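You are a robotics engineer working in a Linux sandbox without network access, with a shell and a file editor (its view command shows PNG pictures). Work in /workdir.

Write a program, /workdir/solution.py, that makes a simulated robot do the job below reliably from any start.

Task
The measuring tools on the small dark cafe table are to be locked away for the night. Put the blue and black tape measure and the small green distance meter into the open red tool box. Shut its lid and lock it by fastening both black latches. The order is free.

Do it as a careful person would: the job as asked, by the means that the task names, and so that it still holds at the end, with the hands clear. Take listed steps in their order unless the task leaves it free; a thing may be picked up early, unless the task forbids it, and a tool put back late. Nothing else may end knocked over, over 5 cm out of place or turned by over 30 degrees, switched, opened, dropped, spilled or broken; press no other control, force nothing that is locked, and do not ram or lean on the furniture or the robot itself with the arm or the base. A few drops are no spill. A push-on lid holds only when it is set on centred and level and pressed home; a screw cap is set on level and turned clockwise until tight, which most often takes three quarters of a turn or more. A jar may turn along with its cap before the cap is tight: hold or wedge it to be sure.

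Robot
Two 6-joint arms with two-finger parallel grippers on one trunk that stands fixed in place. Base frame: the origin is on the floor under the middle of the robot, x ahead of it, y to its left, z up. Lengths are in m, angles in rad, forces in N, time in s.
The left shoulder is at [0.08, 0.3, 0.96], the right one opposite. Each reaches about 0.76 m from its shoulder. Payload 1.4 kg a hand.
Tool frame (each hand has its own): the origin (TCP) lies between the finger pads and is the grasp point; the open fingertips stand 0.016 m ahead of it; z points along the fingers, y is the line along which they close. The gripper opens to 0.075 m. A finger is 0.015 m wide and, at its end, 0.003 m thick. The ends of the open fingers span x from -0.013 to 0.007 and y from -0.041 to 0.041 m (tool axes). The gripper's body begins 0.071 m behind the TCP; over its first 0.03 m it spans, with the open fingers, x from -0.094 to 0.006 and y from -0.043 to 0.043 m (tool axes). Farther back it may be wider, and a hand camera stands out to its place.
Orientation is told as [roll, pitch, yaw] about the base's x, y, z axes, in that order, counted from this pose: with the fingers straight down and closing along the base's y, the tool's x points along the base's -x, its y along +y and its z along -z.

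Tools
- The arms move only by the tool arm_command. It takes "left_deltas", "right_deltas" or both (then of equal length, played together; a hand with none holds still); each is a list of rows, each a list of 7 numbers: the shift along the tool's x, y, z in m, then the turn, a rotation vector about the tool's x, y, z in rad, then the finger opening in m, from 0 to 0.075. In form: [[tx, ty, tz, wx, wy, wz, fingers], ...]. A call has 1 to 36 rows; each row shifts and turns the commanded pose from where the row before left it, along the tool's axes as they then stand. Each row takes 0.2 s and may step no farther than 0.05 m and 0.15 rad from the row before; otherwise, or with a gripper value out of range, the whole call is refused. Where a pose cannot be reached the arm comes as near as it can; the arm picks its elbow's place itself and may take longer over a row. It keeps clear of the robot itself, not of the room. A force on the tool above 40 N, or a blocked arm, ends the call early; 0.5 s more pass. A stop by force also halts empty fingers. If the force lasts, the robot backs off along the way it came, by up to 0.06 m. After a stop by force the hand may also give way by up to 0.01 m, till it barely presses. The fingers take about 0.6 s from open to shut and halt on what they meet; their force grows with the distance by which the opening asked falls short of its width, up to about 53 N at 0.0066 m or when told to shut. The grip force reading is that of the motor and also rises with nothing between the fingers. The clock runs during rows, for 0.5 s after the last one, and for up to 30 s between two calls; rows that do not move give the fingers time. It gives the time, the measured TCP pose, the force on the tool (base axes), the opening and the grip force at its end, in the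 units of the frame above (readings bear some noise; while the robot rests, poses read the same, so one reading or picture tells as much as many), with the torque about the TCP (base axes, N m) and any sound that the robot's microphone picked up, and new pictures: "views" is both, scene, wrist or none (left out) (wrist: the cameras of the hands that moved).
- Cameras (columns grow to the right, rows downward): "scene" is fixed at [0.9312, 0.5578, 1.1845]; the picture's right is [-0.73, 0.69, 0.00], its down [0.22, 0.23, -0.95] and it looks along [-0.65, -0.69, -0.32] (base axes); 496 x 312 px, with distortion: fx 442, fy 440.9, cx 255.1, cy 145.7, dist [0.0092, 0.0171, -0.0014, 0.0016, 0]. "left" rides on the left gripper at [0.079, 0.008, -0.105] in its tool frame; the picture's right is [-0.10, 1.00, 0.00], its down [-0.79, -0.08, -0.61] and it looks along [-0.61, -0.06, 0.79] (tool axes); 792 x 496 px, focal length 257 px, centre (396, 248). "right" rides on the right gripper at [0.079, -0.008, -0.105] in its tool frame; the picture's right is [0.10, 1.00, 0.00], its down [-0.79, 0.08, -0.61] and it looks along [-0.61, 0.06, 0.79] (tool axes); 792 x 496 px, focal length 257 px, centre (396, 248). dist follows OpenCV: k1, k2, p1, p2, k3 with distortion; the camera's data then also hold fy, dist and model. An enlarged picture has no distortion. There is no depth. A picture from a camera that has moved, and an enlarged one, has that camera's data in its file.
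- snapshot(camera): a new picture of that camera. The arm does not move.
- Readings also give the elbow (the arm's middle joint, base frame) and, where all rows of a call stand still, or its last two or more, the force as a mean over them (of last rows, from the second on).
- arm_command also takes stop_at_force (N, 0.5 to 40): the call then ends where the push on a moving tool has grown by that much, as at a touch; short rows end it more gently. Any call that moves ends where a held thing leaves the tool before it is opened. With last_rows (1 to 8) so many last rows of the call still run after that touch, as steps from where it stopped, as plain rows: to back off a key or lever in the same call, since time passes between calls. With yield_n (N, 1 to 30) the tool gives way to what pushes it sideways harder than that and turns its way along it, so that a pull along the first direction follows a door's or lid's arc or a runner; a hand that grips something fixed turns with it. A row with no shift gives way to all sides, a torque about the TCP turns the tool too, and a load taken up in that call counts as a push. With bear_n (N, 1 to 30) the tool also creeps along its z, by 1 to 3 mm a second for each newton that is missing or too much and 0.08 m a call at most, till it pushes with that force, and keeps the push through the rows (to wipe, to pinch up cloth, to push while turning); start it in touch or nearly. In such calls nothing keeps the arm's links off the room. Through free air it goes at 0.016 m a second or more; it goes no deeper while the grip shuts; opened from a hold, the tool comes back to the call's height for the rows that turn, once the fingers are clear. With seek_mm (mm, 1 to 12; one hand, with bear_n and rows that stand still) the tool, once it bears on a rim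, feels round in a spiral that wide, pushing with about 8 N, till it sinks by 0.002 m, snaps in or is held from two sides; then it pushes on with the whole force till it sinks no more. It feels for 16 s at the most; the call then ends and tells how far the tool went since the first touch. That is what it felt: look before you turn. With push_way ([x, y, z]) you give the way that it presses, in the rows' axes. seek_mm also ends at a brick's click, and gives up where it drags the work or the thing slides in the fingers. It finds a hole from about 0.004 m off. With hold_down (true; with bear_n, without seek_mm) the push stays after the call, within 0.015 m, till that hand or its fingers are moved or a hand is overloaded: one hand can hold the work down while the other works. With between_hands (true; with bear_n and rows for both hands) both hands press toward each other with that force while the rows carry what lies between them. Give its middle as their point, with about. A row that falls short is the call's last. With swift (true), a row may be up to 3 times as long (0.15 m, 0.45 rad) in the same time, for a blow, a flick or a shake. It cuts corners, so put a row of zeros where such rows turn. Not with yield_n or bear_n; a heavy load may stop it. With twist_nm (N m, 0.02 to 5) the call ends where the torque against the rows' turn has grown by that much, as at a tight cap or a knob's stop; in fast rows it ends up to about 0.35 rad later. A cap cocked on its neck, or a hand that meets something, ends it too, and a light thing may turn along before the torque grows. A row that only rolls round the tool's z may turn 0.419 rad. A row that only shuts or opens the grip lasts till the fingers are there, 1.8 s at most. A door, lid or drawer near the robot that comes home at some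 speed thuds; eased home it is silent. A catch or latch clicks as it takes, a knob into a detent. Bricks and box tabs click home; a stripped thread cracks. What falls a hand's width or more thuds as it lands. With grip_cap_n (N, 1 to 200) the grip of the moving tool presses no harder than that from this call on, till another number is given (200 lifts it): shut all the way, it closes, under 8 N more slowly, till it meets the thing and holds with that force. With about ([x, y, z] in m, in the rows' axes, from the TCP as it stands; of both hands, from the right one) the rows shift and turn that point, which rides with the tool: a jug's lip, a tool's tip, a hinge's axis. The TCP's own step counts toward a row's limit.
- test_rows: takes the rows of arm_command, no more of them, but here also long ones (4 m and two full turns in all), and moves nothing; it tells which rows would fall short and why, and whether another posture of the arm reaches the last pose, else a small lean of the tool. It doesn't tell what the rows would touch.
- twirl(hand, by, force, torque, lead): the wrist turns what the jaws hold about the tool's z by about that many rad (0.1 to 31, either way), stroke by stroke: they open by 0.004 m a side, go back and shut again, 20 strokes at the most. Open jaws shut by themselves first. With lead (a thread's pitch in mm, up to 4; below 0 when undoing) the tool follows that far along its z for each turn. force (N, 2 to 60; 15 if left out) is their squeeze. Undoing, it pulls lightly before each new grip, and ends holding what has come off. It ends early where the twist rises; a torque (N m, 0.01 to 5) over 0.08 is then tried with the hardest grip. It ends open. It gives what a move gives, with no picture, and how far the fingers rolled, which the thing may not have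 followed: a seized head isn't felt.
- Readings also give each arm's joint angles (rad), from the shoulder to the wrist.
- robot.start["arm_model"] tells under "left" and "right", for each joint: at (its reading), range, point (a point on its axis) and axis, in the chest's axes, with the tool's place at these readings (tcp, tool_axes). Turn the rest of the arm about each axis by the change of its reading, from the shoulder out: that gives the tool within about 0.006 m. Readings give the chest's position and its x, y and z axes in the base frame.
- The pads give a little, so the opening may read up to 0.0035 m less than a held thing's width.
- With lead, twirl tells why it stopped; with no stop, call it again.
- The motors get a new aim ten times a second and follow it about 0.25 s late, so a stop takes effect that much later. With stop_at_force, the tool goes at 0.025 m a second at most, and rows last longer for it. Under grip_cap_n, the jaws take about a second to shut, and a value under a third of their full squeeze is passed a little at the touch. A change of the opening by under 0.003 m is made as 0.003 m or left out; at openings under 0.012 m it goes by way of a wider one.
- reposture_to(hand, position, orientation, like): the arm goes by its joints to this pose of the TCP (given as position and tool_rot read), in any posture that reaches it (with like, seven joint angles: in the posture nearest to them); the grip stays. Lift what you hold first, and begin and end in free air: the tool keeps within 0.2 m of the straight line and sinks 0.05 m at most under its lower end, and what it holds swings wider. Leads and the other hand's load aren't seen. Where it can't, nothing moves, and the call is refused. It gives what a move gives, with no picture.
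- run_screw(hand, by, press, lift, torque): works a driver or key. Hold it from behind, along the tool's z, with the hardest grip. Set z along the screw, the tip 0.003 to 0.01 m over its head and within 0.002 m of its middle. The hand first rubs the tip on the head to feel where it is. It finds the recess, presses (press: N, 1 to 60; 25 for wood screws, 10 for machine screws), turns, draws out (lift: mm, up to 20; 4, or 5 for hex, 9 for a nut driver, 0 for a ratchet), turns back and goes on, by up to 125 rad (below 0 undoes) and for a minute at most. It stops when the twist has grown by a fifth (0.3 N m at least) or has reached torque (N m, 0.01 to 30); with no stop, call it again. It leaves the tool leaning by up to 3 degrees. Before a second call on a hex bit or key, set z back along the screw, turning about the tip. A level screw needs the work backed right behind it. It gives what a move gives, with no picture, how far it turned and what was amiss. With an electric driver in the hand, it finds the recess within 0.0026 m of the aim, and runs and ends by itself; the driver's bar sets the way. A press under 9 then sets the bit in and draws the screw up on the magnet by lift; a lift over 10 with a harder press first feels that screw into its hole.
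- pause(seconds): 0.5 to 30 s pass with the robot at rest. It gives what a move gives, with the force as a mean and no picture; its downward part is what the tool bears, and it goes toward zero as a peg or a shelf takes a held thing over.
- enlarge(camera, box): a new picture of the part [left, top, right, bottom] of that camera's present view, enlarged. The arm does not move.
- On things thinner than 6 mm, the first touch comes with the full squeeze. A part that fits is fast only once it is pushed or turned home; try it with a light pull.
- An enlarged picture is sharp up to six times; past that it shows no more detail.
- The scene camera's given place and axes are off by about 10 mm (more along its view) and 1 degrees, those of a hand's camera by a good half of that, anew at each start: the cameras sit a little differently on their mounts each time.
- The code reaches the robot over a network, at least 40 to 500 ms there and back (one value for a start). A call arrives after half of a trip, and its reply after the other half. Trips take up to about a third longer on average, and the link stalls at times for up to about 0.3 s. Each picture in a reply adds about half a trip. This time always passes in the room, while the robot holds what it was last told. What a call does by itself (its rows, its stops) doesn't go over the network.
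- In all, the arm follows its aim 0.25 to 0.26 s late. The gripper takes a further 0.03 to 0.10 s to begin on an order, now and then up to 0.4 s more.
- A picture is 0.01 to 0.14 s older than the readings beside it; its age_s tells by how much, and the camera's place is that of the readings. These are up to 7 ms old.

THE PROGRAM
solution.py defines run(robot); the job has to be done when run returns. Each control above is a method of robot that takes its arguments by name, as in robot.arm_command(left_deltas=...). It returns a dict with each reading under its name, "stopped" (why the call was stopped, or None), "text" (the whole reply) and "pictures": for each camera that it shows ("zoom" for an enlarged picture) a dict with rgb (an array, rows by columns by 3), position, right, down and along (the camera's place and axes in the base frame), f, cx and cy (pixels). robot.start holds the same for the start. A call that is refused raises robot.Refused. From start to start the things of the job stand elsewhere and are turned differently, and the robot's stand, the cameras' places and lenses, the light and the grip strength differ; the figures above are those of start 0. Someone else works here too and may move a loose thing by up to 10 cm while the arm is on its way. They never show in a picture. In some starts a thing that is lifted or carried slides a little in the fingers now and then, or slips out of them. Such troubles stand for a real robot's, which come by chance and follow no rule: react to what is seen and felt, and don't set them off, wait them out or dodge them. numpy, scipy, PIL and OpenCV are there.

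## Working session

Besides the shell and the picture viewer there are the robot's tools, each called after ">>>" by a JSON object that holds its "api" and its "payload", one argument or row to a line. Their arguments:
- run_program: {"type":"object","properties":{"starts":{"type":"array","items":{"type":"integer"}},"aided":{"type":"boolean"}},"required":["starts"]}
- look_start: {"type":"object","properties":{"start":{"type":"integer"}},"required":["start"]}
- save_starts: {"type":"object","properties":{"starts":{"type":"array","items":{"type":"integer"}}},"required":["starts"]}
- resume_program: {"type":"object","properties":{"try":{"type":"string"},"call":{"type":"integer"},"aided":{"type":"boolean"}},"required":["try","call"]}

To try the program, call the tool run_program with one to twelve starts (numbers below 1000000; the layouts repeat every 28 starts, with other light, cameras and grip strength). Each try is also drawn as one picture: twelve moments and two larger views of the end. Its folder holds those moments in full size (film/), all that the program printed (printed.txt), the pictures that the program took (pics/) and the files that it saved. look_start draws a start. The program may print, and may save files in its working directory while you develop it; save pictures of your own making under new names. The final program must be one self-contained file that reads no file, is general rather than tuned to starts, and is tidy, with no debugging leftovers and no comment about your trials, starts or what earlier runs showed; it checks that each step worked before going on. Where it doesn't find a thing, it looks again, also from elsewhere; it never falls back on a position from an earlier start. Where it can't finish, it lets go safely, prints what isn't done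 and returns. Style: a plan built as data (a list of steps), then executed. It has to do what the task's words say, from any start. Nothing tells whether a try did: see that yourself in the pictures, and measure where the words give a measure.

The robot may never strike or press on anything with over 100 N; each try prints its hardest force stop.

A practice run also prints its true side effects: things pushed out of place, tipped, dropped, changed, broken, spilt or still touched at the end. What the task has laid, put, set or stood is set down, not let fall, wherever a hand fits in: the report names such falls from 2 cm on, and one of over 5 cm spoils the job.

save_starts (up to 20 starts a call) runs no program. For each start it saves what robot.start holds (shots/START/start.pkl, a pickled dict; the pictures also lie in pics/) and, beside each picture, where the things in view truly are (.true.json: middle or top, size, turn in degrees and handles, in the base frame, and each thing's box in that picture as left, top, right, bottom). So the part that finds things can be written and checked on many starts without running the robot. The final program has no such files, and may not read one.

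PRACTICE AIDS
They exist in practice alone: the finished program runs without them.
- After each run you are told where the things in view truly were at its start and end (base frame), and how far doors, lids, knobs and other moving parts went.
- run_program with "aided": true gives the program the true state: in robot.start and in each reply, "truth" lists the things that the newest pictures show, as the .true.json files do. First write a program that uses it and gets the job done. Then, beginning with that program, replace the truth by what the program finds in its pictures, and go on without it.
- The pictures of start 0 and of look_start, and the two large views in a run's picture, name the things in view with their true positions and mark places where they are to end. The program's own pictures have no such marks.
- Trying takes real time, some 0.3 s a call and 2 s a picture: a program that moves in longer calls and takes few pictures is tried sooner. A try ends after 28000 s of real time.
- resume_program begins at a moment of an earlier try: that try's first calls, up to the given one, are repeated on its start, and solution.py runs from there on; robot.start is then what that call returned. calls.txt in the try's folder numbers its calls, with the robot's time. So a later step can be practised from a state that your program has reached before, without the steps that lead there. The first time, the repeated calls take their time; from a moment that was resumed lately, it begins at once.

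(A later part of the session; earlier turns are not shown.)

```bash
cd /workdir && cat src/f_job.py src/g_run.py
```

```text
# ---------------------------------------------------------------- the skills

LID_HAND, LATCH_HAND = 'right', 'left'
LID_SHUT, LATCH_SHUT, LATCH_CATCH = 0.04, 0.055, 0.11
LATCH_FORCES = (6, 10, 14, 18)


class Job:
    """The skills of which the plan is made; each ends with a look at what it has done."""

    def __init__(self, robot):
        self.robot, self.world = robot, World(robot.start)
        self.arms = Arms(robot, self.world)
        self.box_found = self.lid_seen_shut = False
        self.seen_packed, self.fastened, self.bearing = set(), set(), None

    # ---- finding things

    def find_box(self):
        """Look for the box with each camera and, failing that, draw the arms back for the next try."""
        for camera in ('scene',) + HANDS:
            picture = self.arms.snap(camera)
            self.box_found = self.world.find_box(picture)
            if self.box_found:
                self.notice(picture)
                return
        for hand in HANDS:
            self.arms.glide(hand, [AT_REST], 0.03)

    def holder(self, thing):
        return next((hand for hand, load in self.arms.loads.items() if load and load.thing is thing), None)

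    def notice(self, picture):
        """Bring what is known of the things on the table up to date with a picture."""
        for thing in self.world.things[::-1]:
            if not self.world.is_packed(thing) and not self.holder(thing):
                if thing.pose is None or self.world.confirm(thing, picture) is False:
                    self.world.discover(thing, picture)

    def locate(self, thing, picture):
        """Check a thing's place in a picture: True if seen, None if hidden, False if it is gone."""
        seen = None if thing.pose is None else self.world.confirm(thing, picture)
        if not seen and self.world.discover(thing, picture):
            seen = True
        if seen is False:
            thing.pose = None
            self.seen_packed.discard(thing)
        if seen and self.world.is_packed(thing):
            self.seen_packed.add(thing)
        return seen

    def look_from(self, hand, target, wish, opening=WIDE):
        """Take a hand's camera to where it sees a point well, and look."""
        arms = self.arms
        arms.rise(hand)
        arms.set_grip(hand, opening)
        arms.travel(hand, plan_look(self.world, hand, arms.obstacles(hand), arms.joints(hand), target, wish))
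        return arms.look(hand)

    def survey(self, hand):
        """Look at the box with the wrist rolled in turn, till three pictures agree on how the arm stands."""
        world, arms, agreeing = self.world, self.arms, 0
        if self.is_surveyed(hand):
            return
        if self.is_surveyed(other_hand(hand)):
            arms.rest(other_hand(hand))
        for roll in (0.0, 1.2, -1.2, 0.6, -0.6) * 2:
            target = spot(world.box(), (0.2, 0, 0.03))
            picture = self.look_from(hand, target, lambda q, eyes: 2 * (q[:, 5] - roll) ** 2
                                     + 30 * (np.linalg.norm(eyes - target, axis=1) - 0.32) ** 2)
            if picture.at_odds:
                agreeing = 0
                world.forget_arm(hand)
                world.learn(picture)
            if picture.fitted:
                agreeing += 1
                self.notice(picture)
            if agreeing == 3:
                arms.surveyed.add(hand)
                return
        raise Stuck(f'the {hand} camera does not make out the box')

    def inspect(self, hand, thing):
        """Look closely at a thing, aslant at its side."""
        target, side = thing.pose[:3, 3], (thing.pose @ level_frame(thing)[0])[:3, 1]

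        def wish(q, eyes):
            aslant = np.abs(unit(eyes - target) @ side)
            return 40 * (np.linalg.norm(eyes - target, axis=1) - 0.24) ** 2 + 12 * (aslant - 0.55) ** 2

        return self.look_from(hand, target, wish)

    def find(self, thing, first_hand=HANDS[0]):
        """Look for a thing all over the table and in the box."""
        world, arms = self.world, self.arms
        if self.locate(thing, arms.look(first_hand)) or self.locate(thing, arms.look('scene')):
            return
        places = [(0.24, 0, 0.02), (0, 0, 0.03), (0.2, -0.12, 0.02), (0.2, 0.1, 0.02), (0.02, 0, 0.03)]
        for hand in (first_hand, other_hand(first_hand)):
            arms.rest(other_hand(hand))
            self.survey(hand)
            for place in places:
                target = spot(world.box(), place)
                above = target + DICE.normal(0, 0.06, 3) + 0.3 * Z
                if self.locate(thing, self.look_from(hand, target, lambda q, eyes: 20 * ((eyes - above) ** 2).sum(1))):
                    return
        thing.pose = None
        raise Stuck(f'the {thing.name} is not to be seen')

    # ---- packing

    def expect(self, thing, place):
        if thing.pose is None or not near(place, thing.pose, 0.02, 0.3):
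            raise Stuck(f'the {thing.name} is no longer where it was')

    def expect_box(self, hand):
        """Look whether the box and its lid are still as they were."""
        box, lid = self.world.box(), self.world.lid
        if not self.arms.look(hand).fitted:
            self.arms.look('scene')
        if not near(box, self.world.box(), 0.02, 0.1) or abs(self.world.lid - lid) > 0.1:
            raise Stuck('the box is no longer as it was')

    def hover(self, hand, thing, pitch):
        """Bring the open hand over a thing; give the grasp, the postures down to it and the obstacles."""
        world, arms, first = self.world, self.arms, thing.pose
        for _ in range(3):
            planned = [t.pose for t in world.things]
            grasp = plan_grasps(world, hand, thing, arms.obstacles(hand, without=thing), [pitch])[0]
            arms.set_grip(hand, grasp.opening)
            obstacles = arms.obstacles(hand, without=thing) + [thing_obstacle(thing, 0.012)]
            descent = way_out(arms.body(hand), obstacles, grasp.posture, Z, 0.06, 0.03)[::-1]
            tools = inverse(thing.pose) @ world.arm(hand).forward(descent)
            arms.travel(hand, descent[0])
            picture = arms.look(hand)
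            self.locate(thing, picture)
            self.expect(thing, first)
            self.notice(picture)
            if all(place is None or near(place, t.pose, 0.006, 0.12) for place, t in zip(planned, world.things)):
                break
        self.expect(thing, first)
        return grasp, world.arm(hand).solve(thing.pose @ tools), obstacles

    def take(self, thing):
        """Pick a thing up."""
        world, arms, planned = self.world, self.arms, thing.pose
        transfer = plan_transfer(world, thing)
        hand = transfer.grasp.hand
        if transfer.grasp.cost > 1.6:
            raise Stuck(f'no hand fits round the {thing.name}')
        arms.rest(other_hand(hand))
        self.survey(hand)
        self.expect(thing, planned)
        if not thing.coloured:
            self.locate(thing, self.inspect(hand, thing))
            self.expect(thing, planned)
        arms.rise(hand)
        grasp, descent, obstacles = self.hover(hand, thing, transfer.grasp.pitch)
        arms.follow(hand, descent, obstacles)
        arms.settle(hand, descent[-1])
        arms.set_grip(hand, 0.0)
        width = 2 * level_frame(thing)[1][1]
        with supposing(thing, thing.pose):
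            world.confirm(thing, arms.look(hand))
        if not width - 0.008 < arms.opening(hand) < width + 0.004:
            arms.set_grip(hand, grasp.opening)
            arms.rise(hand, 0.06)
            thing.pose = None
            arms.surveyed.discard(hand)
            raise Stuck(f'the fingers missed the {thing.name}')
        arms.loads[hand] = Load(thing, grasp.hold, width, transfer.packer)

    def set_down(self, hand, setting, in_box):
        """Carry the held thing to a place, let the ground take its weight, and let go."""
        world, arms = self.world, self.arms
        thing, hold, width, _ = arms.loads[hand]
        obstacles = arms.obstacles(hand, hollow=in_box)
        descent = way_out(arms.body(hand), obstacles, setting.posture, Z, 0.17 if in_box else 0.04, 0.03)[::-1]
        tools = inverse(world.box()) @ world.arm(hand).forward(descent)
        arms.rise(hand, 0.04)
        arms.travel(hand, descent[0])
        self.expect_box(hand)
        descent = world.arm(hand).solve(world.box() @ tools)
        arms.follow(hand, descent, obstacles)
        arms.sags[hand] = np.zeros(6)
        arms.glide(hand, descent[-1:], 0.005)
        level, place = level_frame(thing)[0], arms.tool(hand) @ hold
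        heading = math.atan2(*(place @ level)[1::-1, 0])
        thing.pose = thing.resting(world.box()[2, 3] + WALL * in_box, level[:3, :3].T, *place[:2, 3], heading)
        arms.loads[hand] = None
        arms.set_grip(hand, min(WIDE, width + 0.014))
        arms.rise(hand, 0.05)

    def put(self, hand):
        """Set the held thing down in the box or, to be taken anew, on the table."""
        world = self.world
        thing, hold, _, packer = self.arms.loads[hand]
        later = [t for t in world.things if t is not thing and t.pose is not None and not world.is_packed(t)]
        if packer:
            setting = plan_staging(world, hand, thing, hold, packer)
        elif later:
            setting = plan_sharing(world, hand, thing, hold, later[0])
        else:
            setting = plan_packing(world, hand, thing, hold)
        self.set_down(hand, setting, not packer)
        self.locate(thing, self.arms.look(hand))

    def busy_hand(self):
        """The hand that is nearer to the box."""
        return min(HANDS, key=lambda hand: np.linalg.norm((self.arms.tool(hand) - self.world.box())[:3, 3]))

    def pack(self, thing):
        """Go on with packing a thing, from wherever it now is."""
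        if not self.holder(thing):
            if thing.pose is None or self.world.is_packed(thing):
                self.find(thing, self.busy_hand())
            if self.world.is_packed(thing):
                return
            self.take(thing)
        self.put(self.holder(thing))

    # ---- locking

    def shut_lid(self):
        """Lower the lid between the open fingers and slip them out from under it."""
        world, arms, hand = self.world, self.arms, LID_HAND
        arms.rest(other_hand(hand))
        self.survey(hand)
        arms.rise(hand)
        arms.set_grip(hand, WIDE)
        if world.lid > 0.3:
            stroke = plan_lowering(world, hand, arms.joints(other_hand(hand)))
            arms.travel(hand, stroke(world.lid - 0.05, 0.075))
            self.expect_box(hand)
            first = world.lid - 0.05
            for outs in ((0.04,), np.linspace(0.04, 0, 5)):
                arms.make_up(hand)
                arms.glide(hand, [stroke(first, out) for out in outs], 0.011)
            arms.glide(hand, [stroke(angle) for angle in np.linspace(first, 0.07, 40)], 0.012)
            world.unsettle(0.003, 0.07)
            arms.make_up(hand)
            arms.glide(hand, [stroke(0.03, out) for out in np.linspace(0, 0.07, 18)], 0.005)
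            world.unsettle(0.003, 0.0)
            pictures = [arms.look(hand)]
        else:
            target = spot(world.box(), (BOX_HALF, BOX_HALF, BOX_HEIGHT))
            pictures = [self.look_from(hand, target, lambda q, eyes: 0.0)]
        pictures.append(arms.look('scene'))
        self.lid_seen_shut = any(picture.fitted for picture in pictures) and world.lid < LID_SHUT

    def steadying(self, push):
        """The force on the lid that keeps the box in its place against a push on a latch."""
        return self.world.box()[:3, :3] @ (1 + 0.55 * push, 0, -6 - 0.4 * push)

    def hold_box(self):
        """Bear down on the lid with the shut fingertips."""
        world, arms, hand = self.world, self.arms, LID_HAND
        self.survey(LATCH_HAND)
        arms.rise(hand)
        arms.set_grip(hand, 0.0)
        stroke = plan_bearing(world, hand, arms.joints(other_hand(hand)))
        arms.travel(hand, stroke(0.05))
        arms.make_up(hand)
        arms.glide(hand, [stroke(0.002)], 0.01)
        self.bearing = stroke(-0.002)
        arms.strain({hand: self.bearing}, {hand: self.steadying(0)})
        world.unsettle(0.003)

    def is_holding(self):
        return (self.bearing is not None and self.arms.is_at(LID_HAND, self.bearing, 0.02, 0.2)
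                and self.arms.reply[LID_HAND + '_force'][2] > 2)

    def release_box(self):
        if self.bearing is not None:
            bearing, self.bearing = self.bearing, None
            self.arms.strain({LID_HAND: bearing}, {LID_HAND: np.zeros(3)})
            self.arms.rise(LID_HAND, 0.04)

    def press_latch(self, stroke, push):
        """Set the fingertips on an upright latch, press it against the other hand, and draw back."""
        world, arms, hand = self.world, self.arms, LATCH_HAND
        arms.settle(hand, stroke(LATCH_CATCH, 0.03))
        arms.make_up(hand)
        arms.glide(hand, [stroke(LATCH_CATCH, out) for out in (0.02, 0.01, 0)], 0.005)
        touching = {hand: arms.joints(hand), LID_HAND: self.bearing}
        for force in (push, 0):
            arms.strain(touching, {hand: -force * world.box()[:3, 0], LID_HAND: self.steadying(force)})
        arms.glide(hand, [stroke(LATCH_CATCH, 0.03)], 0.006)
        world.unsettle(0.002)

    def inspect_latch(self, side):
        """Look at a latch from the side, where a small lean shows; tell whether it showed."""
        target, (outward, across) = spot(self.world.box(), (0.13, side * 0.072, 0.15)), self.world.box()[:3, :2].T

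        def wish(q, eyes):
            sight = unit(eyes - target)
            return (60 * (np.linalg.norm(eyes - target, axis=1) - 0.17) ** 2
                    + 20 * (sight @ outward - 0.58) ** 2 + 20 * (np.abs(sight @ across) - 0.8) ** 2)

        return self.world.measure_latch(self.look_from(LATCH_HAND, target, wish, 0.0), side)

    def fasten(self, side):
        """Swing a latch up with the fingertips, then press it ever harder till it is home."""
        world, arms, hand = self.world, self.arms, LATCH_HAND
        if not self.is_holding():
            self.release_box()
            self.hold_box()
        arms.rise(hand)
        arms.set_grip(hand, 0.0)
        stroke, clicks = plan_latching(world, hand, arms.joints(LID_HAND), side), arms.clicks
        arms.travel(hand, stroke(1.8, 0.06))
        self.expect_box(hand)
        arms.make_up(hand)
        arms.glide(hand, [stroke(1.8, out) for out in (0.04, 0.02, 0)]
                   + [stroke(angle) for angle in np.linspace(1.8, LATCH_CATCH, 14)]
                   + [stroke(LATCH_CATCH, 0.03)], 0.008)
        world.latches[side] = LATCH_CATCH
        if world.measure_latch(arms.look(hand), side) and world.latches[side] > 0.55:
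            raise Stuck('the latch did not swing up')
        for push in LATCH_FORCES:
            self.press_latch(stroke, push)
            seen = world.measure_latch(arms.look(hand), side)
            if arms.clicks > clicks or (seen and not LATCH_SHUT / 2 < world.latches[side] < 0.55):
                break
        arms.glide(hand, [stroke(LATCH_CATCH, 0.06)], 0.012)
        seen = self.inspect_latch(side)
        if world.latches[side] < LATCH_SHUT if seen else arms.clicks > clicks:
            self.fastened.add(side)

    def clear_hands(self):
        self.release_box()
        for hand in HANDS:
            self.arms.rest(hand)

    # ---- checks

    def is_surveyed(self, hand):
        return hand in self.arms.surveyed

    def is_found(self, thing):
        return thing.pose is not None

    def is_stowed(self, thing):
        return thing in self.seen_packed

    def is_fastened(self, side):
        return side in self.fastened

    def hands_are_clear(self):
        return all(map(self.arms.is_resting, HANDS))

    # ---- mishaps

    def recover(self):
        """Get the empty hands out of tight places, and look how the box now stands."""
        if not self.box_found:
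            return
        for hand in HANDS:
            if not self.arms.loads[hand] and (hand != LID_HAND or self.bearing is None):
                with suppress(Stuck, self.robot.Refused):
                    self.arms.rise(hand)
        self.arms.look('scene')

    def let_go(self):
        """Set down what is held, and draw both hands back."""
        for hand in HANDS:
            load = self.arms.loads[hand]
            if load:
                with suppress(Stuck, self.robot.Refused):
                    self.set_down(hand, plan_staging(self.world, hand, load.thing, load.hold, hand), False)
        if self.box_found:
            with suppress(Stuck, self.robot.Refused):
                self.clear_hands()


# ---------------------------------------------------------------- the plan

Step = namedtuple('Step', 'what action is_done tries')


def looking_steps(job):
    steps = [Step('find the tool box', job.find_box, lambda: job.box_found, 3),
             Step('look the table over', partial(job.survey, LATCH_HAND), partial(job.is_surveyed, LATCH_HAND), 3)]
    return steps + [Step(f'find the {thing.name}', partial(job.find, thing), partial(job.is_found, thing), 3)
                    for thing in job.world.things]


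def working_steps(job, things):
    steps = [Step(f'put the {thing.name} into the box', partial(job.pack, thing), partial(job.is_stowed, thing), 10)
             for thing in things]
    steps += [Step('shut the lid', job.shut_lid, lambda: job.lid_seen_shut, 4)]
    steps += [Step(f'fasten the {name} latch', partial(job.fasten, side), partial(job.is_fastened, side), 4)
              for name, side in (('first', -1), ('second', 1))]
    return steps + [Step('draw the hands back', job.clear_hands, job.hands_are_clear, 3)]


def carry_out(job, steps):
    """Do the steps in turn, each till its check holds; give those that are left undone."""
    for k, step in enumerate(steps):
        for _ in range(step.tries):
            if step.is_done():
                break
            try:
                step.action()
            except (Stuck, job.robot.Refused) as trouble:
                print(f'{step.what}: {trouble}')
                job.recover()
        if not step.is_done():
            return steps[k:]
    return []


def run(robot):
    job = Job(robot)
    undone = carry_out(job, looking_steps(job))
    if undone:
        undone += working_steps(job, job.world.things)
    else:
        undone = carry_out(job, working_steps(job, packing_order(job.world)))
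    if undone:
        job.let_go()
        print('Not done: ' + '; '.join(step.what for step in undone))
    else:
        print('Both tools are in the box, its lid is shut and both latches are fastened.')
```

```bash
cd /workdir && cat src/d_plan.py
```

```text
# ---------------------------------------------------------------- planning of motions

JOINT_REACH = np.array([0.4, 0.4, 0.3, 0.2, 0.15, 0.08])
OPEN_AIR = 0.04
AT_REST = np.array([-0.55, -0.15, 1.95, 1.3, np.pi / 2, 0.0])
Grasp = namedtuple('Grasp', 'cost hand pitch opening posture hold')
Setting = namedtuple('Setting', 'cost posture place')
Transfer = namedtuple('Transfer', 'cost packing grasp packer')
PITCHES, GOOD_PITCH = np.arange(-0.6, 1.21, 0.15), 0.35


class Stuck(Exception):
    """A step can't go on as planned."""


def other_hand(hand):
    return HANDS[1 - HANDS.index(hand)]


def room_obstacles(world):
    """The table, the space beside and behind the box where other things stand, and the trunk."""
    box, base = world.box(), np.eye(4)
    return [block(box, (-0.6, -0.8, -0.2), (0.6, 0.6, 0.0), 0.02),
            block(box, (0.1, -0.8, 0), (0.6, -0.26, 0.05)),
            block(box, (-0.4, -0.8, 0), (0.1, -0.23, 0.17)),
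            block(box, (-0.7, 0.17, 0), (-0.21, 0.8, 0.9)),
            block(base, (-0.12, -0.43, 0.77), (0.15, 0.43, 0.845)),
            block(base, (-0.12, -0.36, 0.845), (0.125, 0.36, 1.02))]


def arm_obstacles(world, hand, q):
    arm = world.arm(hand)
    links, elbow, wrist = arm.links(q), arm.points[2], arm.points[3]
    return [block(arm.forward(q), (-0.095, -0.062, -0.2), (0.11, 0.062, 0.016)),
            block(links[3], arm.wrist - (0.11, 0.04, 0.1), arm.wrist + 0.04),
            block(links[2], np.minimum(elbow, wrist) - 0.04, np.maximum(elbow, wrist) + 0.04)]


def lid_obstacles(world, angle, give=0.0):
    frame = world.box() @ lid_frame(angle)
    return [block(frame, LID_SPAN[0], np.add(LID_SPAN[1], (0.005, 0, 0)), give),
            block(frame, (0.1, -0.07, LID_THICK), (0.14, 0.07, LID_THICK + 0.035))]


def latch_obstacles(world, sides=(-1, 1)):
    return [block(world.box() @ latch_frame(side, world.latches[side]), *LATCH_SPAN) for side in sides]


def box_obstacles(world, hollow):
    """The box without its lid: solid from outside, or with thick walls from inside."""
    box = world.box()
    if not hollow:
        return [block(box, *BOX_SPAN)]
    return ([block(box, *span, 0.006) for span in wall_spans(0.03)]
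            + [block(box, (-BOX_HALF, -BOX_HALF, -0.1), (BOX_HALF, BOX_HALF, WALL), 0.03)])


def thing_obstacle(thing, give=0.006):
    return block(thing.pose, -thing.half, thing.half + (0, 0, thing.knob), give)


def obstacles_for(world, hand, other_posture, hollow=False, without=None):
    """All that one arm has to keep clear of."""
    return (room_obstacles(world) + arm_obstacles(world, other_hand(hand), other_posture)
            + box_obstacles(world, hollow) + lid_obstacles(world, world.lid) + latch_obstacles(world)
            + [thing_obstacle(t) for t in world.things if t is not without and t.pose is not None
               and (hollow or not world.is_packed(t))])


def way_out(body, obstacles, q, way, length, clear=OPEN_AIR):
    """Postures that lead from a tight place along a way, dodging, till the hand is in the clear."""
    path, drift = [np.array(q)], np.zeros(6)
    usual = np.repeat([0.003, 0.03], 3)
    for step in range(int(length / 0.01) + 8):
        here = body.arm.forward(path[-1])
        if step * 0.01 >= length and body.gaps(path[-1], obstacles).min() > clear:
            break

        def postures(x):
            shift = 0.01 * way + x[:, :3] - np.outer(x[:, :3] @ way, way)
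            return body.arm.solve(pose(here[:3, 3] + shift, turn(x[:, 3:]) @ here[:3, :3]))

        def cost(x):
            ahead = postures(x)
            return (body.crowding(ahead, obstacles) + (np.abs(ahead - path[-1]).max(1) > 0.25)
                    + 0.004 * (((x - 0.5 * drift) / usual) ** 2).sum(1))

        drift = search(cost, 0.5 * drift, usual, 5, 36)[1]
        ahead = postures(drift[None])[0]
        if body.arm.slack(ahead) <= 0:
            break
        path.append(ahead)


def curve(controls, count):
    t, k = np.linspace(0, 1, count)[:, None], np.arange(5)
    return (np.array([1, 4, 6, 4, 1]) * t ** k * (1 - t) ** (4 - k)) @ controls


def way_between(body, obstacles, first, last):
    """Postures on a smooth way through the open air between two postures."""
    limits = body.arm.room() + (0.1, -0.1)
    limits = np.array([np.min([limits[:, 0], first, last], 0), np.max([limits[:, 1], first, last], 0)]).T

    def ways(x, count):
        ends = [np.broadcast_to(q, (len(x), 1, 6)) for q in (first, last)]
        return curve(np.concatenate([ends[0], x.reshape(-1, 3, 6).clip(*limits.T), ends[1]], 1), count)

    def cost(x):
        path = ways(x, 18)[:, 1:-1]
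        gaps = body.gaps(path.reshape(-1, 6), obstacles).min(1).reshape(len(x), -1)
        length = np.linalg.norm(np.diff(ways(x, 18), axis=1) * JOINT_REACH, axis=2).sum(1)
        return length + 400 * (np.maximum(OPEN_AIR + 0.005 - gaps, 0) ** 2).sum(1)

    straight = np.linspace(first, last, 5)[1:4].ravel()
    wanted = min(OPEN_AIR, body.gaps([first, last], obstacles).min()) - 0.002
    best = (-1.0, None)
    for spread in (0, 0.25, 0.4, 0.6):
        controls = search(cost, straight, np.full(18, spread), 16, 48)[1] if spread else straight
        path = ways(controls[None], 80)[0]
        best = max(best, (body.gaps(path, obstacles).min(), path), key=lambda b: b[0])
        if best[0] > wanted * (0.7 if spread else 1):
            break
    if best[0] < min(0.012, wanted):
        raise Stuck('no free way for the arm')
    return best[1]


def sight_gap(obstacles, eyes, point):
    """How closely the lines of sight from some eyes to a point pass the obstacles."""
    line = point + np.linspace(0.1, 1, 12)[:, None, None] * (eyes - point)
    points = np.vstack([line.reshape(-1, 3).T, np.ones(line.size // 3)])
    return np.min([distance_to(obstacle, points).reshape(12, -1).min(0) for obstacle in obstacles], 0)


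def plan_look(world, hand, obstacles, now, target, wish):
    """A posture in open air from which a hand's camera has a clear view of a point and the box."""
    arm, lens = world.arm(hand), world.lenses[hand]
    body = Body(arm, WIDE)
    corners = carry(world.box(), BOX_BODY.corners)
    blinds = box_obstacles(world, True) + lid_obstacles(world, world.lid) + latch_obstacles(world)

    def off_view(eyes, points, border):
        ahead = carry(inverse(eyes), points)
        u, v = np.moveaxis(lens.pixels(ahead) - lens.centre, -1, 0) / lens.focal
        beyond = np.max([np.abs(u) - 1.5, -0.93 - v, v + 0.13 - 0.9 * np.maximum(np.abs(u) - 0.5, 0)], 0)
        return np.clip(beyond / border + 1, 0, 3) + 3 * (ahead[..., 2] < 0.05)

    def cost(q):
        eyes = arm.forward(q) @ world.mounts[hand]
        costs = (off_view(eyes, [target], 0.3)[:, 0] + np.minimum(off_view(eyes, corners, 0.1), 1).mean(1)
                 + 2 * np.clip(1 - sight_gap(blinds, eyes[:, :3, 3], target) / 0.015, 0, 2)
                 + 0.5 * np.linalg.norm((q - now) * JOINT_REACH, axis=1) + wish(q, eyes[:, :3, 3]))
        hopeful = costs < 4
        costs[hopeful] += 12 * body.crowding(q[hopeful], obstacles, 0.011)
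        return costs + 100 * ~hopeful

    return explore(cost, (-0.4, -0.5, 0.6, -0.8, 0.7, -1.9), (1.4, 1.2, 2.3, 1.45, 2.4, 1.9))[1]


def level_frame(thing):
    """A frame in a thing's middle with z up and y across it, and its half sizes in that frame."""
    up = np.argmax(np.abs(thing.pose[2, :3]))
    across = min((k for k in range(3) if k != up), key=lambda k: thing.half[k])
    z = np.eye(3)[up] * np.sign(thing.pose[2, up])
    axes = np.c_[np.cross(np.eye(3)[across], z), np.eye(3)[across], z]
    return pose((0, 0, 0), axes), np.abs(axes.T) @ thing.half


def grip_frames(half, flip, pitch, lean=0.0, along=0.0):
    """The tool in a thing's level frame, with the pads on its two sides."""
    height = max(0.004, 0.021 - half[2])
    position = np.stack(np.broadcast_arrays(along, 0 * pitch, height), -1)
    return pose(position, about(Z, flip) @ about(X, lean) @ FINGERS_DOWN @ about(Y, pitch))


def load_points(thing, hold):
    return carry(hold, block_points(-thing.half, thing.half, 0.014))


def plan_grasps(world, hand, thing, obstacles, pitches):
    """For each pitch of the fingers along a thing, the best way for a hand to take it."""
    arm, (level, half) = world.arm(hand), level_frame(thing)
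    opening = min(WIDE, 2 * half[1] + 0.026)
    body = Body(arm, opening)
    shifts = (-0.02,) if thing.knob and abs(level[2, 2]) < 0.5 else (-0.3, 0, 0.3) * half[:1]
    most_lean = 0.5 if half[2] > half[1] else 0.25
    flip, lean, along = (g.ravel() for g in np.meshgrid((0, np.pi), np.linspace(-1, 1, 11) * most_lean, shifts))
    along = along * (level[0, 0] or 1)
    grasps = []
    for pitch in pitches:
        tools = thing.pose @ level @ grip_frames(half, flip, np.full(len(flip), pitch), lean, along)
        postures = arm.solve(shifted(tools, np.outer(np.abs(np.sin(lean)) * opening * 0.4, Z)
                                     * (half[2] < half[1])))
        costs = (body.crowding(postures, obstacles) + 0.12 * (lean / most_lean) ** 2
                 + 0.2 * (along / half[0]) ** 2 + 0.05 * pitch ** 2)
        k = np.argmin(costs)
        hold = inverse(level @ grip_frames(half, flip[k], np.array(pitch), 0.0, along[k]))
        grasps.append(Grasp(costs[k], hand, pitch, opening, postures[k], hold))
    return grasps


def plan_setting(world, hand, thing, hold, obstacles, floor, corners, most_tilt, wish):
    """The best place to set a held thing down, between two corners on a floor in the box's frame."""
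    arm, (level, half) = world.arm(hand), level_frame(thing)
    body = Body(arm, min(WIDE, 2 * half[1] + 0.014), load_points(thing, hold))

    def places(x):
        axes = about(Z, x[:, 2]) @ about(X, x[:, 3]) @ about(Y, x[:, 4])
        height = floor + np.abs(axes[:, 2]) @ half
        return world.box() @ pose(np.c_[x[:, :2], height], axes) @ inverse(level)

    def cost(x):
        return (body.crowding(arm.solve(places(x) @ inverse(hold)), obstacles)
                + 0.3 * x[:, 3] ** 2 + 2 * x[:, 4] ** 2)

    limits = np.array([np.pi, most_tilt, min(most_tilt, 0.15)])
    best = explore(lambda x: cost(x) + wish(places(x)), np.r_[corners[0], -limits], np.r_[corners[1], limits])[1]
    place = places(best[None])[0]
    return Setting(cost(best[None])[0], arm.solve(place @ inverse(hold)), place)


def plan_packing(world, hand, thing, hold, toward=(0, 0)):
    """Where in the box to set a held thing down, if it may be toward one of the corners."""
    half = level_frame(thing)[1]
    pull = 6 * world.box()[:3, :2] @ toward
    return plan_setting(world, hand, thing, hold, obstacles_for(world, hand, AT_REST, True, thing), WALL,
                        ((-0.09, -0.09), (0.09, 0.09)), 0.28 if half[2] > half[1] else 0.42,
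                        lambda places: -(places[:, :3, 3] - world.box()[:3, 3]) @ pull)


@contextmanager
def supposing(thing, place):
    before, thing.pose = thing.pose, place
    try:
        yield
    finally:
        thing.pose = before


def plan_sharing(world, hand, thing, hold, later):
    """Where in the box to set a held thing down, so that room is left for a later thing."""
    with supposing(thing, None):
        transfer = plan_transfer(world, later)
    packer = transfer.packer or transfer.grasp.hand
    later_hold = good_hold(later) if transfer.packer else transfer.grasp.hold
    options = []
    for corner in ((1, 1), (1, -1), (-1, 1), (-1, -1)):
        setting = plan_packing(world, hand, thing, hold, corner)
        with supposing(thing, setting.place):
            total = setting.cost + plan_packing(world, packer, later, later_hold).cost
        options.append(setting._replace(cost=total + transfer.cost - transfer.packing))
    return min(options, key=lambda setting: setting.cost)


def good_hold(thing):
    level, half = level_frame(thing)
    return inverse(level @ grip_frames(half, 0.0, np.array(GOOD_PITCH)))


def plan_staging(world, hand, thing, hold, packer):
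    """Where on the table to set a held thing down, so that the packer can take it well from there."""
    arm, (level, half) = world.arm(packer), level_frame(thing)
    body = Body(arm, min(WIDE, 2 * half[1] + 0.026))
    obstacles = obstacles_for(world, packer, AT_REST, without=thing)
    grips = [level @ grip_frames(half, flip, np.array(GOOD_PITCH)) for flip in (0, np.pi)]

    def next_grasp(places):
        return np.min([body.crowding(arm.solve(places @ grip), obstacles) for grip in grips], 0)

    return plan_setting(world, hand, thing, hold, obstacles_for(world, hand, AT_REST, without=thing), 0.0,
                        ((0.2, -0.13), (0.3, 0.07)), 0.06, next_grasp)


def plan_transfer(world, thing):
    """The best way to get a thing into the box: at once, or by way of a better place on the table."""
    grasps, options = [], []
    for hand in HANDS:
        obstacles = obstacles_for(world, hand, AT_REST, without=thing)
        grasps += plan_grasps(world, hand, thing, obstacles, PITCHES)
    grasps.sort(key=lambda grasp: grasp.cost)
    for grasp in grasps:
        if grasp.cost + 0.1 < min([1.5] + [option.cost for option in options]) and -0.2 < grasp.pitch < 0.7:
            packing = plan_packing(world, grasp.hand, thing, grasp.hold).cost
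            options.append(Transfer(grasp.cost + packing, packing, grasp, None))
    if all(option.cost > 0.6 for option in options):
        packing, packer = min((plan_packing(world, hand, thing, good_hold(thing)).cost, hand) for hand in HANDS)
        for grasp in grasps[:3]:
            staging = plan_staging(world, grasp.hand, thing, grasp.hold, packer).cost
            options.append(Transfer(grasp.cost + staging + packing + 0.15, packing, grasp, packer))
    return min(options, key=lambda option: option.cost)


def packing_order(world):
    """The two things, in the order in which they are best packed."""
    def cost(thing, later):
        transfer = plan_transfer(world, thing)
        hold = good_hold(thing) if transfer.packer else transfer.grasp.hold
        sharing = plan_sharing(world, transfer.packer or transfer.grasp.hand, thing, hold, later)
        return transfer.cost - transfer.packing + sharing.cost

    if any(map(world.is_packed, world.things)):
        return world.things
    return min((world.things, world.things[::-1]), key=lambda order: cost(*order))


def plan_stroke(world, hand, opening, tools_at, stations, low, high, wish):
    """The best of a family of strokes, as a function from a station's numbers to the posture there.

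    tools_at(x, *numbers) gives the tool's poses; each station is (numbers, obstacles).
    """
    body = Body(world.arm(hand), opening)

    def cost(x):
        total, before = wish(x), None
        for numbers, obstacles in stations:
            q, hopeful = body.arm.solve(tools_at(x, *numbers)), total < 40
            total[hopeful] += body.crowding(q[hopeful], obstacles) + 0.2 * np.exp(-body.arm.slack(q[hopeful]).clip(0) / 0.08)
            total[~hopeful] += 50 + 50 * np.maximum(-body.arm.slack(q[~hopeful]), 0)
            if before is not None:
                total += 0.05 * ((q - before) ** 2).sum(1)
            before = q
        return total

    least, best = explore(cost, low, high)
    if least > 5:
        raise Stuck('no room for the stroke')
    return lambda *numbers: world.arm(hand).solve(tools_at(best[None], *numbers)[0])


def fixed_obstacles(world, hand, other_posture, height):
    """The room, the other arm, and the box up to a height, which the fingertips may touch."""
    return (room_obstacles(world) + arm_obstacles(world, other_hand(hand), other_posture)
            + [block(world.box(), (-BOX_HALF, -BOX_HALF, 0), (BOX_HALF, BOX_HALF, height), 0.03)])


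def plan_lowering(world, hand, other_posture):
    """The stroke that lowers the lid between the open fingers, which stand astride its side edge."""
    first = max(world.lid, 0.3)

    def tools_at(x, angle, out=0.0):
        flip, reach, tilt, twist = x[:, 0] > 0, x[:, 1], x[:, 2], x[:, 3]
        yaw = x[:, 4] + (x[:, 5] - x[:, 4]) * angle / first
        axes = about(Z, yaw) @ about(X, tilt) @ about(Y, twist) @ about(X, np.pi / 2) @ about(Z, np.pi * flip)
        lower_tip = np.c_[reach, np.full(len(x), BOX_HALF - 0.02 + out), np.zeros(len(x))]
        centre = lower_tip + axes[:, :, 1] * (WIDE * (0.5 - flip))[:, None] - axes[:, :, 2] * FINGERTIP
        return world.box() @ lid_frame(angle) @ pose(centre, axes)

    fixed = fixed_obstacles(world, hand, other_posture, BOX_HEIGHT) + latch_obstacles(world)
    stations = [((first - 0.05, 0.075), fixed + lid_obstacles(world, first))]
    stations += [((angle,), fixed + lid_obstacles(world, angle + 0.04, 0.025))
                 for angle in np.linspace(first - 0.05, 0.03, 6)]
    stations.append(((0.03, 0.07), fixed + lid_obstacles(world, 0.0, 0.025)))
    return plan_stroke(world, hand, WIDE, tools_at, stations,
                       (-1, 0.17, 0.05, -0.15, -0.6, -0.6), (1, 0.215, 0.3, 0.15, 0.6, 0.6),
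                       lambda x: 2 * (x[:, 2] - 0.2) ** 2 + x[:, 3] ** 2 - 4 * x[:, 1]
                       + 0.2 * (x[:, 4:] ** 2).sum(1))


def plan_bearing(world, hand, other_posture):
    """The stroke that sets the shut fingertips on the lid's top, behind its handle."""
    def tools_at(x, height):
        axes = about(X, x[:, 3]) @ about(Y, x[:, 4]) @ about(Z, x[:, 2]) @ FINGERS_DOWN
        tip = np.c_[x[:, :2], np.full(len(x), LID_THICK + height)]
        return world.box() @ lid_frame(0.0) @ pose(tip - axes[:, :, 2] * FINGERTIP, axes)

    obstacles = (fixed_obstacles(world, hand, other_posture, BOX_HEIGHT) + latch_obstacles(world)
                 + lid_obstacles(world, 0.0, 0.03))
    return plan_stroke(world, hand, 0.0, tools_at, [((height,), obstacles) for height in (0.05, -0.005)],
                       (0.04, -0.02, -np.pi, -0.6, -0.5), (0.08, 0.05, np.pi, 0.6, 0.2),
                       lambda x: 0.5 * x[:, 3] ** 2 + (x[:, 4] + 0.3) ** 2 + 20 * x[:, 1] ** 2)


def plan_latching(world, hand, other_posture, side):
    """The stroke that swings a latch up, with the shut fingertips against its outer face."""
    def tools_at(x, angle, out=0.0):
        share = min(max(angle / LATCH_OPEN, 0), 1)
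        heading, slope = (share * x[:, 1:3] + (1 - share) * x[:, 3:5]).T
        axes = about(Z, heading) @ about(Y, -np.pi / 2 - slope) @ about(Z, x[:, 0])
        latch = latch_frame(side, angle)
        bulk = np.abs(latch[:3, 0] @ axes)[:, :2] @ (0.0075, 0.003)
        tip = spot(latch, (0.004, 0, 0.032 - 0.005 * share)) + np.outer(bulk, latch[:3, 0]) + out * X
        return world.box() @ pose(tip - axes[:, :, 2] * FINGERTIP, axes)

    obstacles = (fixed_obstacles(world, hand, other_posture, HINGE[2] + LID_THICK)
                 + latch_obstacles(world, [-side]))
    stations = [(numbers, obstacles) for numbers in ((1.8, 0.06), (1.8,), (0.9,), (0.0,), (0.0, 0.06))]
    return plan_stroke(world, hand, 0.0, tools_at, stations,
                       (-np.pi, -0.9, -0.2, -0.6, -0.2), (np.pi, 0.9, 0.45, 0.6, 0.6),
                       lambda x: x[:, 1:] ** 2 @ (0.2, 0.3, 1.0, 0.6) + 0.05 * np.cos(x[:, 0]) ** 2)
```

```bash
cd /workdir && cat src/e_arms.py src/b_solid.py; sed -n 296,324p src/c_sight.py
```

```text
# ---------------------------------------------------------------- moving the arms

JOINT_DRAG = np.array([0.004, 0.0095, 0.0065, 0.0055, 0.0055, 0.0045])
Load = namedtuple('Load', 'thing hold width packer')


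class Arms:
    """Turns planned postures into the robot's rows and keeps track of both hands.

    A soft joint lags behind its aim: by a drag against its last motion, and by a sag under load.
    The aims lead by both.
    """

    def __init__(self, robot, world):
        self.robot, self.world, self.reply = robot, world, robot.start
        self.grips = {hand: min(WIDE, self.opening(hand)) for hand in HANDS}
        self.aims = {hand: self.joints(hand) for hand in HANDS}
        self.drags = {hand: np.zeros(6) for hand in HANDS}
        self.sags = {hand: np.zeros(6) for hand in HANDS}
        self.loads = {hand: None for hand in HANDS}
        self.clicks, self.surveyed = 0, set()

    def joints(self, hand):
        return np.array(self.reply[hand + '_joint angles'])[self.world.chains[hand].used]

    def tool(self, hand):
        return self.world.arm(hand).forward(self.joints(hand))

    def opening(self, hand):
        return self.reply[hand + '_opening']

    def body(self, hand):
        load = self.loads[hand]
        opening = self.opening(hand) if load else self.grips[hand]
        return Body(self.world.arm(hand), opening, load_points(load.thing, load.hold) if load else None)

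    def obstacles(self, hand, hollow=False, without=None):
        if self.loads[hand]:
            without = self.loads[hand].thing
        return obstacles_for(self.world, hand, self.joints(other_hand(hand)), hollow, without)

    def make_up(self, hand):
        """From now on, lead by the hand's present lag."""
        self.sags[hand] = (self.aims[hand] - self.drags[hand] - self.joints(hand)).clip(-0.06, 0.06)

    def led(self, hand, path):
        """The aims that make the arm go through some postures."""
        before, aims = self.aims[hand] - self.sags[hand] - self.drags[hand], []
        for posture in path:
            self.drags[hand] = (self.drags[hand] + 2 * (posture - before)).clip(-JOINT_DRAG, JOINT_DRAG)
            aims.append(posture + self.sags[hand] + self.drags[hand])
            before = posture
        return aims

    def moves(self, hand, aims):
        tools = self.world.chains[hand].forward(np.vstack([self.aims[hand], aims]))
        return six_of(inverse(tools[:-1]) @ tools[1:])

    def play(self, aims, paces, wait=1):
        """Go through aims, with one hand or both, by a pace a row; tell why it ended early, if it did."""
        clocks, steps = {}, {}
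        aims = {hand: np.clip(aims[hand], *(self.world.chains[hand].limits + (0.015, -0.015)).T) for hand in aims}
        for hand in aims:
            lengths = np.linalg.norm(self.moves(hand, aims[hand]).reshape(-1, 2, 3), axis=2) * (1, 0.29)
            clocks[hand] = np.r_[0, np.cumsum(lengths.max(1) / paces + 1e-6)]
        count = math.ceil(max(clock[-1] for clock in clocks.values()))
        for hand, clock in clocks.items():
            ticks = np.arange(1, count + wait + 1) * clock[-1] / count
            steps[hand] = np.c_[tuple(np.interp(ticks, clock, angles)
                                      for angles in np.vstack([self.aims[hand], aims[hand]]).T)]
        for first in range(0, count + wait, 36):
            part = {hand: steps[hand][first:first + 36] for hand in aims}
            self.reply = self.robot.arm_command(**{
                hand + '_deltas': [[*move.tolist(), self.grips[hand]] for move in self.moves(hand, part[hand])]
                for hand in aims})
            stop = self.reply['stopped'] or ('out of reach' if 'out of reach' in self.reply['text'] else None)
            self.clicks += 'click' in self.reply['text']
            for hand in aims:
                if 'the measured one' in self.reply['text']:
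                    self.sags[hand], self.drags[hand] = np.zeros((2, 6))
                    self.surveyed.discard(hand)
                    self.world.unsettle(0.005)
                self.aims[hand] = self.joints(hand) + self.sags[hand] + self.drags[hand] if stop else part[hand][-1]
            stop = self.lost_load() or stop
            if stop:
                return stop
        return None

    def lost_load(self):
        """Take note of a thing that has left the fingers, and tell of it."""
        for hand, load in self.loads.items():
            if load and self.opening(hand) < load.width - 0.012:
                self.loads[hand] = load.thing.pose = None
                return f'the {load.thing.name} slipped out'
        return None

    def strain(self, postures, forces):
        """Let the fingertips, which touch something at these postures, press on it with these forces."""
        return self.play({hand: [self.world.chains[hand].straining(postures[hand], force) + self.sags[hand]]
                          for hand, force in forces.items()}, 0.012, 3)

    def glide(self, hand, path, paces):
        """Go through postures in one go."""
        stop = self.play({hand: self.led(hand, path)}, paces)
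        if stop:
            raise Stuck(f'the {hand} arm stopped: {stop}')

    def paces(self, hand, path, obstacles):
        paces = np.clip(0.7 * self.body(hand).gaps(path, obstacles).min(1), 0.011, 0.038)
        return ndimage.minimum_filter1d(paces, 5)

    def follow(self, hand, path, obstacles):
        """Go through a tight place, stretch by stretch, making up for the lag before each."""
        paces = self.paces(hand, path, obstacles)
        for stretch in np.array_split(np.arange(len(path)), len(path) // 7 + 1):
            self.make_up(hand)
            self.glide(hand, path[stretch], paces[stretch])

    def is_at(self, hand, posture, distance, angle):
        return near(self.tool(hand), self.world.arm(hand).forward(posture), distance, angle)

    def settle(self, hand, posture):
        """Take out what is left of the lag at a posture."""
        if not self.is_at(hand, posture, 0.002, 0.015):
            self.make_up(hand)
            self.glide(hand, [posture], 0.01)

    def travel(self, hand, posture):
        """Go to a posture through the open air."""
        stop = None
        for _ in range(3):
            if self.is_at(hand, posture, *((0.015, 0.1) if stop else (0.003, 0.02))):
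                return
            obstacles = self.obstacles(hand)
            path = way_between(self.body(hand), obstacles, self.joints(hand), posture)
            if not self.loads[hand] and np.abs(self.aims[hand] - self.joints(hand)).max() > 0.045:
                self.aims[hand] = self.joints(hand)
            self.make_up(hand)
            self.sags[hand] *= self.loads[hand] is not None
            stop = self.play({hand: self.led(hand, path)}, self.paces(hand, path, obstacles))
            if stop != 'out of reach':
                break
        if stop:
            raise Stuck(f'the {hand} arm stopped: {stop}')

    def set_grip(self, hand, opening):
        if abs(opening - self.grips[hand]) > 0.002:
            self.grips[hand] = float(opening)
            self.play({hand: [self.aims[hand]]}, 0.01, 0)

    def rise(self, hand, length=0.0):
        """Leave a tight place: upward or, where the fingers lie level, backward."""
        tool = self.tool(hand)
        depth = self.world.box()[2, 3] + BOX_HEIGHT + 0.04 - tool[2, 3]
        hollow = self.world.over_box(tool[:3, 3]) and depth > -0.02 and self.world.lid > 0.8
        way = Z if hollow or self.loads[hand] or tool[2, 2] < -0.6 else -tool[:3, 2]
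        obstacles = self.obstacles(hand, hollow)
        path = way_out(self.body(hand), obstacles, self.joints(hand), way, max(length, hollow * depth))
        if len(path) > 1:
            self.follow(hand, path[1:], obstacles)

    def is_resting(self, hand):
        return np.abs(AT_REST - self.joints(hand)).max() < 0.1

    def rest(self, hand):
        if not self.is_resting(hand):
            self.rise(hand)
            self.travel(hand, AT_REST)

    def snap(self, camera):
        return self.world.pictures({**self.reply, 'pictures': self.robot.snapshot(camera=camera)['pictures']})[0]

    def look(self, camera):
        """A new picture, with the box's outline in it taken in."""
        picture = self.snap(camera)
        with ExitStack() as stack:
            for hand, load in self.loads.items():
                if load:
                    stack.enter_context(supposing(load.thing, self.tool(hand) @ load.hold))
            self.world.learn(picture)
        return picture


# ---------------------------------------------------------------- shapes of the things

class Solid:
    """A convex body, for drawing its outline and for finding what it hides."""

    def __init__(self, points):
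        hull = ConvexHull(points)
        self.corners = hull.points[hull.vertices]
        self.planes = np.unique(hull.equations.round(7), axis=0)
        self.facets = hull.equations
        edges = [(np.delete(corners, k), (f, g)) for f, corners in enumerate(hull.simplices)
                 for k, g in enumerate(hull.neighbors[f]) if f < g]
        self.ends = hull.points[np.array([ends for ends, _ in edges])]
        self.sides = np.array([sides for _, sides in edges])

    def outline(self, eye, spacing):
        """Points on the outline as seen from the eye, with their outward directions."""
        facing = self.facets[:, :3] @ eye + self.facets[:, 3] > 0
        ends = self.ends[facing[self.sides[:, 0]] != facing[self.sides[:, 1]]]
        if not len(ends):
            return np.zeros((0, 3)), np.zeros((0, 3))
        run = ends[:, 1] - ends[:, 0]
        outward = unit(np.cross(run, ends[:, 0] - eye))
        outward *= np.sign(outward @ (eye - self.corners.mean(0)))[:, None]
        lengths = np.linalg.norm(run, axis=1)
        marks = np.arange(spacing / 2, lengths.sum(), spacing)
        k = np.searchsorted(np.cumsum(lengths), marks)
        share = (np.cumsum(lengths)[k] - marks) / lengths[k]
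        return ends[k, 0] + share[:, None] * run[k], outward[k]

    def entry(self, eye, rays):
        """At what multiple of each ray it enters the body; infinite where it misses."""
        speed = rays @ self.planes[:, :3].T
        speed = np.where(np.abs(speed) < 1e-12, 1e-12, speed)
        reach = -(self.planes[:, :3] @ eye + self.planes[:, 3]) / speed
        enters = np.where(speed < 0, reach, -np.inf).max(1)
        leaves = np.where(speed > 0, reach, np.inf).min(1)
        return np.where((leaves > enters) & (leaves > 0), enters, np.inf)


def rounded_block(low, high, radius):
    low, high = np.asarray(low, float), np.asarray(high, float)
    eighth = unit([(a, b, c) for a in range(4) for b in range(4) for c in range(4) if a + b + c == 3])
    signs = np.array([(a, b, c) for a in (-1, 1) for b in (-1, 1) for c in (-1, 1)])
    points = signs[:, None] * ((high - low) / 2 - radius + radius * eighth)
    return Solid(points.reshape(-1, 3) + (low + high) / 2)


def plain_block(low, high):
    return Solid(block_points(low, high, 1.0))


def wheel(radius, near, far):
    """Points on a cylinder whose axis runs along y."""
    angles = np.linspace(0, 2 * np.pi, 24, endpoint=False)
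    return np.array([(radius * np.cos(a), y, radius * np.sin(a)) for a in angles for y in (near, far)])


# The box's frame lies in the middle of its foot; x points out of its front, z up.
BOX_HALF, BOX_HEIGHT, WALL, LID_THICK = 0.12, 0.15, 0.006, 0.049
HINGE = np.array([-BOX_HALF, 0, 0.151])
LID_OPEN, LATCH_OPEN, LATCH_LENGTH = 1.36, 1.4, 0.045
BOX_BODY = Solid([(sx * a, sy * b, z) for sx in (-1, 1) for sy in (-1, 1) for z in (0, BOX_HEIGHT)
                  for a, b in ((BOX_HALF, BOX_HALF - 0.005), (BOX_HALF - 0.005, BOX_HALF))])
BOX_SPAN = (-BOX_HALF, -BOX_HALF, 0), (BOX_HALF, BOX_HALF, BOX_HEIGHT)
BOX_BLOCK = plain_block(*BOX_SPAN)
BOX_MOUTH = plain_block((-0.109, -0.109, BOX_HEIGHT - 0.001), (0.109, 0.109, BOX_HEIGHT))
LID_SPAN = (0, -BOX_HALF, 0.001), (2 * BOX_HALF, BOX_HALF, LID_THICK)
LID_BODY, LID_BLOCK = rounded_block(*LID_SPAN, 0.008), plain_block(*LID_SPAN)
LATCH_SPAN = (-0.006, -0.017, -0.004), (0.007, 0.017, LATCH_LENGTH)
LATCH_BODY = plain_block(*LATCH_SPAN)
LATCH_PARTS = [plain_block((0.002, -0.017, -0.003), (0.0045, 0.017, 0.043)), Solid(wheel(0.0025, -0.017, 0.017))]


def lid_frame(angle):
    """The lid in the box's frame: x runs from the hinge to its free edge, z out of its top."""
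    return pose(HINGE, about(Y, -np.asarray(angle)))


RED_FRONT = [(plain_block((0.1, -0.117, 0.05), (BOX_HALF, 0.117, 0.148)), np.eye(4)),
             (plain_block((0.1, -0.115, 0.155), (BOX_HALF, 0.115, 0.195)), np.eye(4))]


def latch_frame(side, angle):
    """A latch in the box's frame: z runs from its pivot to its tip, x away from the box."""
    return pose((0.125, side * 0.072, 0.128), about(Y, angle))


def wall_spans(thickness):
    inner, outer = BOX_HALF - WALL, BOX_HALF - WALL + thickness
    return ([((s * inner, -outer, 0), (s * outer, outer, BOX_HEIGHT)) for s in (-1, 1)]
            + [((-outer, s * inner, 0), (outer, s * outer, BOX_HEIGHT)) for s in (-1, 1)])


class Thing:
    """A thing to be packed: its shape, where its colour shows, and where it is known to be.

    Its frame lies in its middle, with x along its length and z up as it stands. Each patch is
    (solid, coloured or not, outward direction, distance of its plane from the middle).
    """

    def __init__(self, name, colour, half, knob, body, coloured, patches, rests):
        self.name, self.colour, self.half, self.knob = name, colour, np.array(half), knob
        self.body, self.coloured, self.patches, self.rests = body, coloured, patches, rests
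        self.least_area = 1200 if coloured else 330
        self.hull, self.pose = plain_block(-self.half, self.half), None

    def resting(self, floor, rest, x, y, heading):
        """Its poses when it lies on a level floor on one of its sides."""
        height = floor + np.abs(rest[2]) @ self.half
        return pose(np.stack(np.broadcast_arrays(x, y, height), -1), about(Z, heading) @ rest)

    def layers(self, eye):
        """Its solids from back to front as seen from the eye, and whether each is coloured."""
        behind = [patch[:2] for patch in self.patches if eye @ patch[2] <= patch[3] and patch[1]]
        before = [patch[:2] for patch in self.patches if eye @ patch[2] > patch[3]]
        return behind + [(self.body, self.coloured)] + before


def tape_measure():
    """A dark case that stands on edge, with a blue button and two blue discs, under a label and a clip."""
    foot = [(x, y, -0.0335) for x in (-0.034, 0.034) for y in (-0.014, 0.014)]
    case = Solid(np.vstack([wheel(0.034, -0.013, 0.013), wheel(0.032, -0.016, 0.016), foot]))
    patches = [(Solid(wheel(0.027, s * 0.016, s * 0.0175)), True, s * Y, 0.012) for s in (-1, 1)]
    patches.append((plain_block((-0.019, -0.0175, -0.0115), (0.019, -0.017, 0.0105)), False, -Y, 0.02))
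    patches.append((plain_block((-0.011, 0.0175, -0.021), (0.011, 0.019, 0.024)), False, Y, 0.012))
    shoulder = pose((0.022, 0, 0.028), about(Y, 0.45) @ about(X, np.pi / 2))
    patches.append((Solid(carry(shoulder, wheel(0.009, -0.001, 0.001))), True, shoulder[:3, 1], 0.015))
    return Thing('tape measure', 'blue', (0.036, 0.0175, 0.0335), 0.0, case, False, patches,
                 [np.eye(3), about(X, np.pi / 2), about(X, -np.pi / 2)])


def distance_meter():
    """A green block with a display, a label and a key on its top."""
    half = np.array([0.0575, 0.025, 0.014])
    patches = [(plain_block((x0, -width, 0.0139), (x1, width, top)), False, Z, 0.014)
               for x0, x1, width, top in ((-0.0425, -0.018, 0.02, 0.0141), (0.0255, 0.0365, 0.015, 0.0141),
                                          (0.004, 0.025, 0.0095, 0.023))]
    return Thing('distance meter', 'green', half, 0.01, rounded_block(-half, half, 0.008), True, patches,
                 [np.eye(3), about(X, np.pi), about(X, np.pi / 2), about(X, -np.pi / 2)])
        return cost

    def find_box(self, picture):
        """Find the open box anywhere in a picture, and tell whether its outline fitted."""
        picture.eye = self.eye(picture, self.state)
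        fit = self.red_fit(picture, self.robot_mask(picture, picture.lens, picture.eye), 3)
        patches = cv2.morphologyEx((picture.maps['red'] > 0.5).astype(np.uint8), cv2.MORPH_CLOSE,
                                   np.ones((7, 7), np.uint8))
        _, _, sizes, middles = cv2.connectedComponentsWithStats(patches)

        def states(samples):
            return np.c_[samples, np.tile(self.state[LID + 1:], (len(samples), 1))]

        def cost(samples):
            turned_away = np.cos(samples[:, 3] - np.arctan2(samples[:, 1], samples[:, 0])) > 0.2
            return fit(states(samples)) + 2000 * (samples[:, LID] - LID_OPEN) ** 2 + 500 * turned_away

        found = []
        for k in 1 + np.argsort(-sizes[1:, 4])[:2]:
            distance = picture.lens.focal * math.sqrt(0.1 / sizes[k, 4])
            foot = spot(picture.eye, picture.lens.rays(middles[k]) * distance) - 0.17 * Z
            if distance < 2.0:
                found += [search(cost, np.r_[foot, heading, LID_OPEN], (0.06, 0.06, 0.04, 0.3, 0.05), 10, 48)
                          for heading in np.linspace(0.5, 1.5, 7) * np.pi]
        found = [search(cost, guess, (0.02, 0.02, 0.015, 0.08, 0.04), 12)
                 for _, guess in sorted(found, key=lambda f: f[0])[:3]]
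        fits = [self.fit_outline(picture, states(guess[None])[0], self.spread) for _, guess in found]
        return self.adopt(picture, max(fits, key=lambda fit: fit.share, default=NO_FIT))
```

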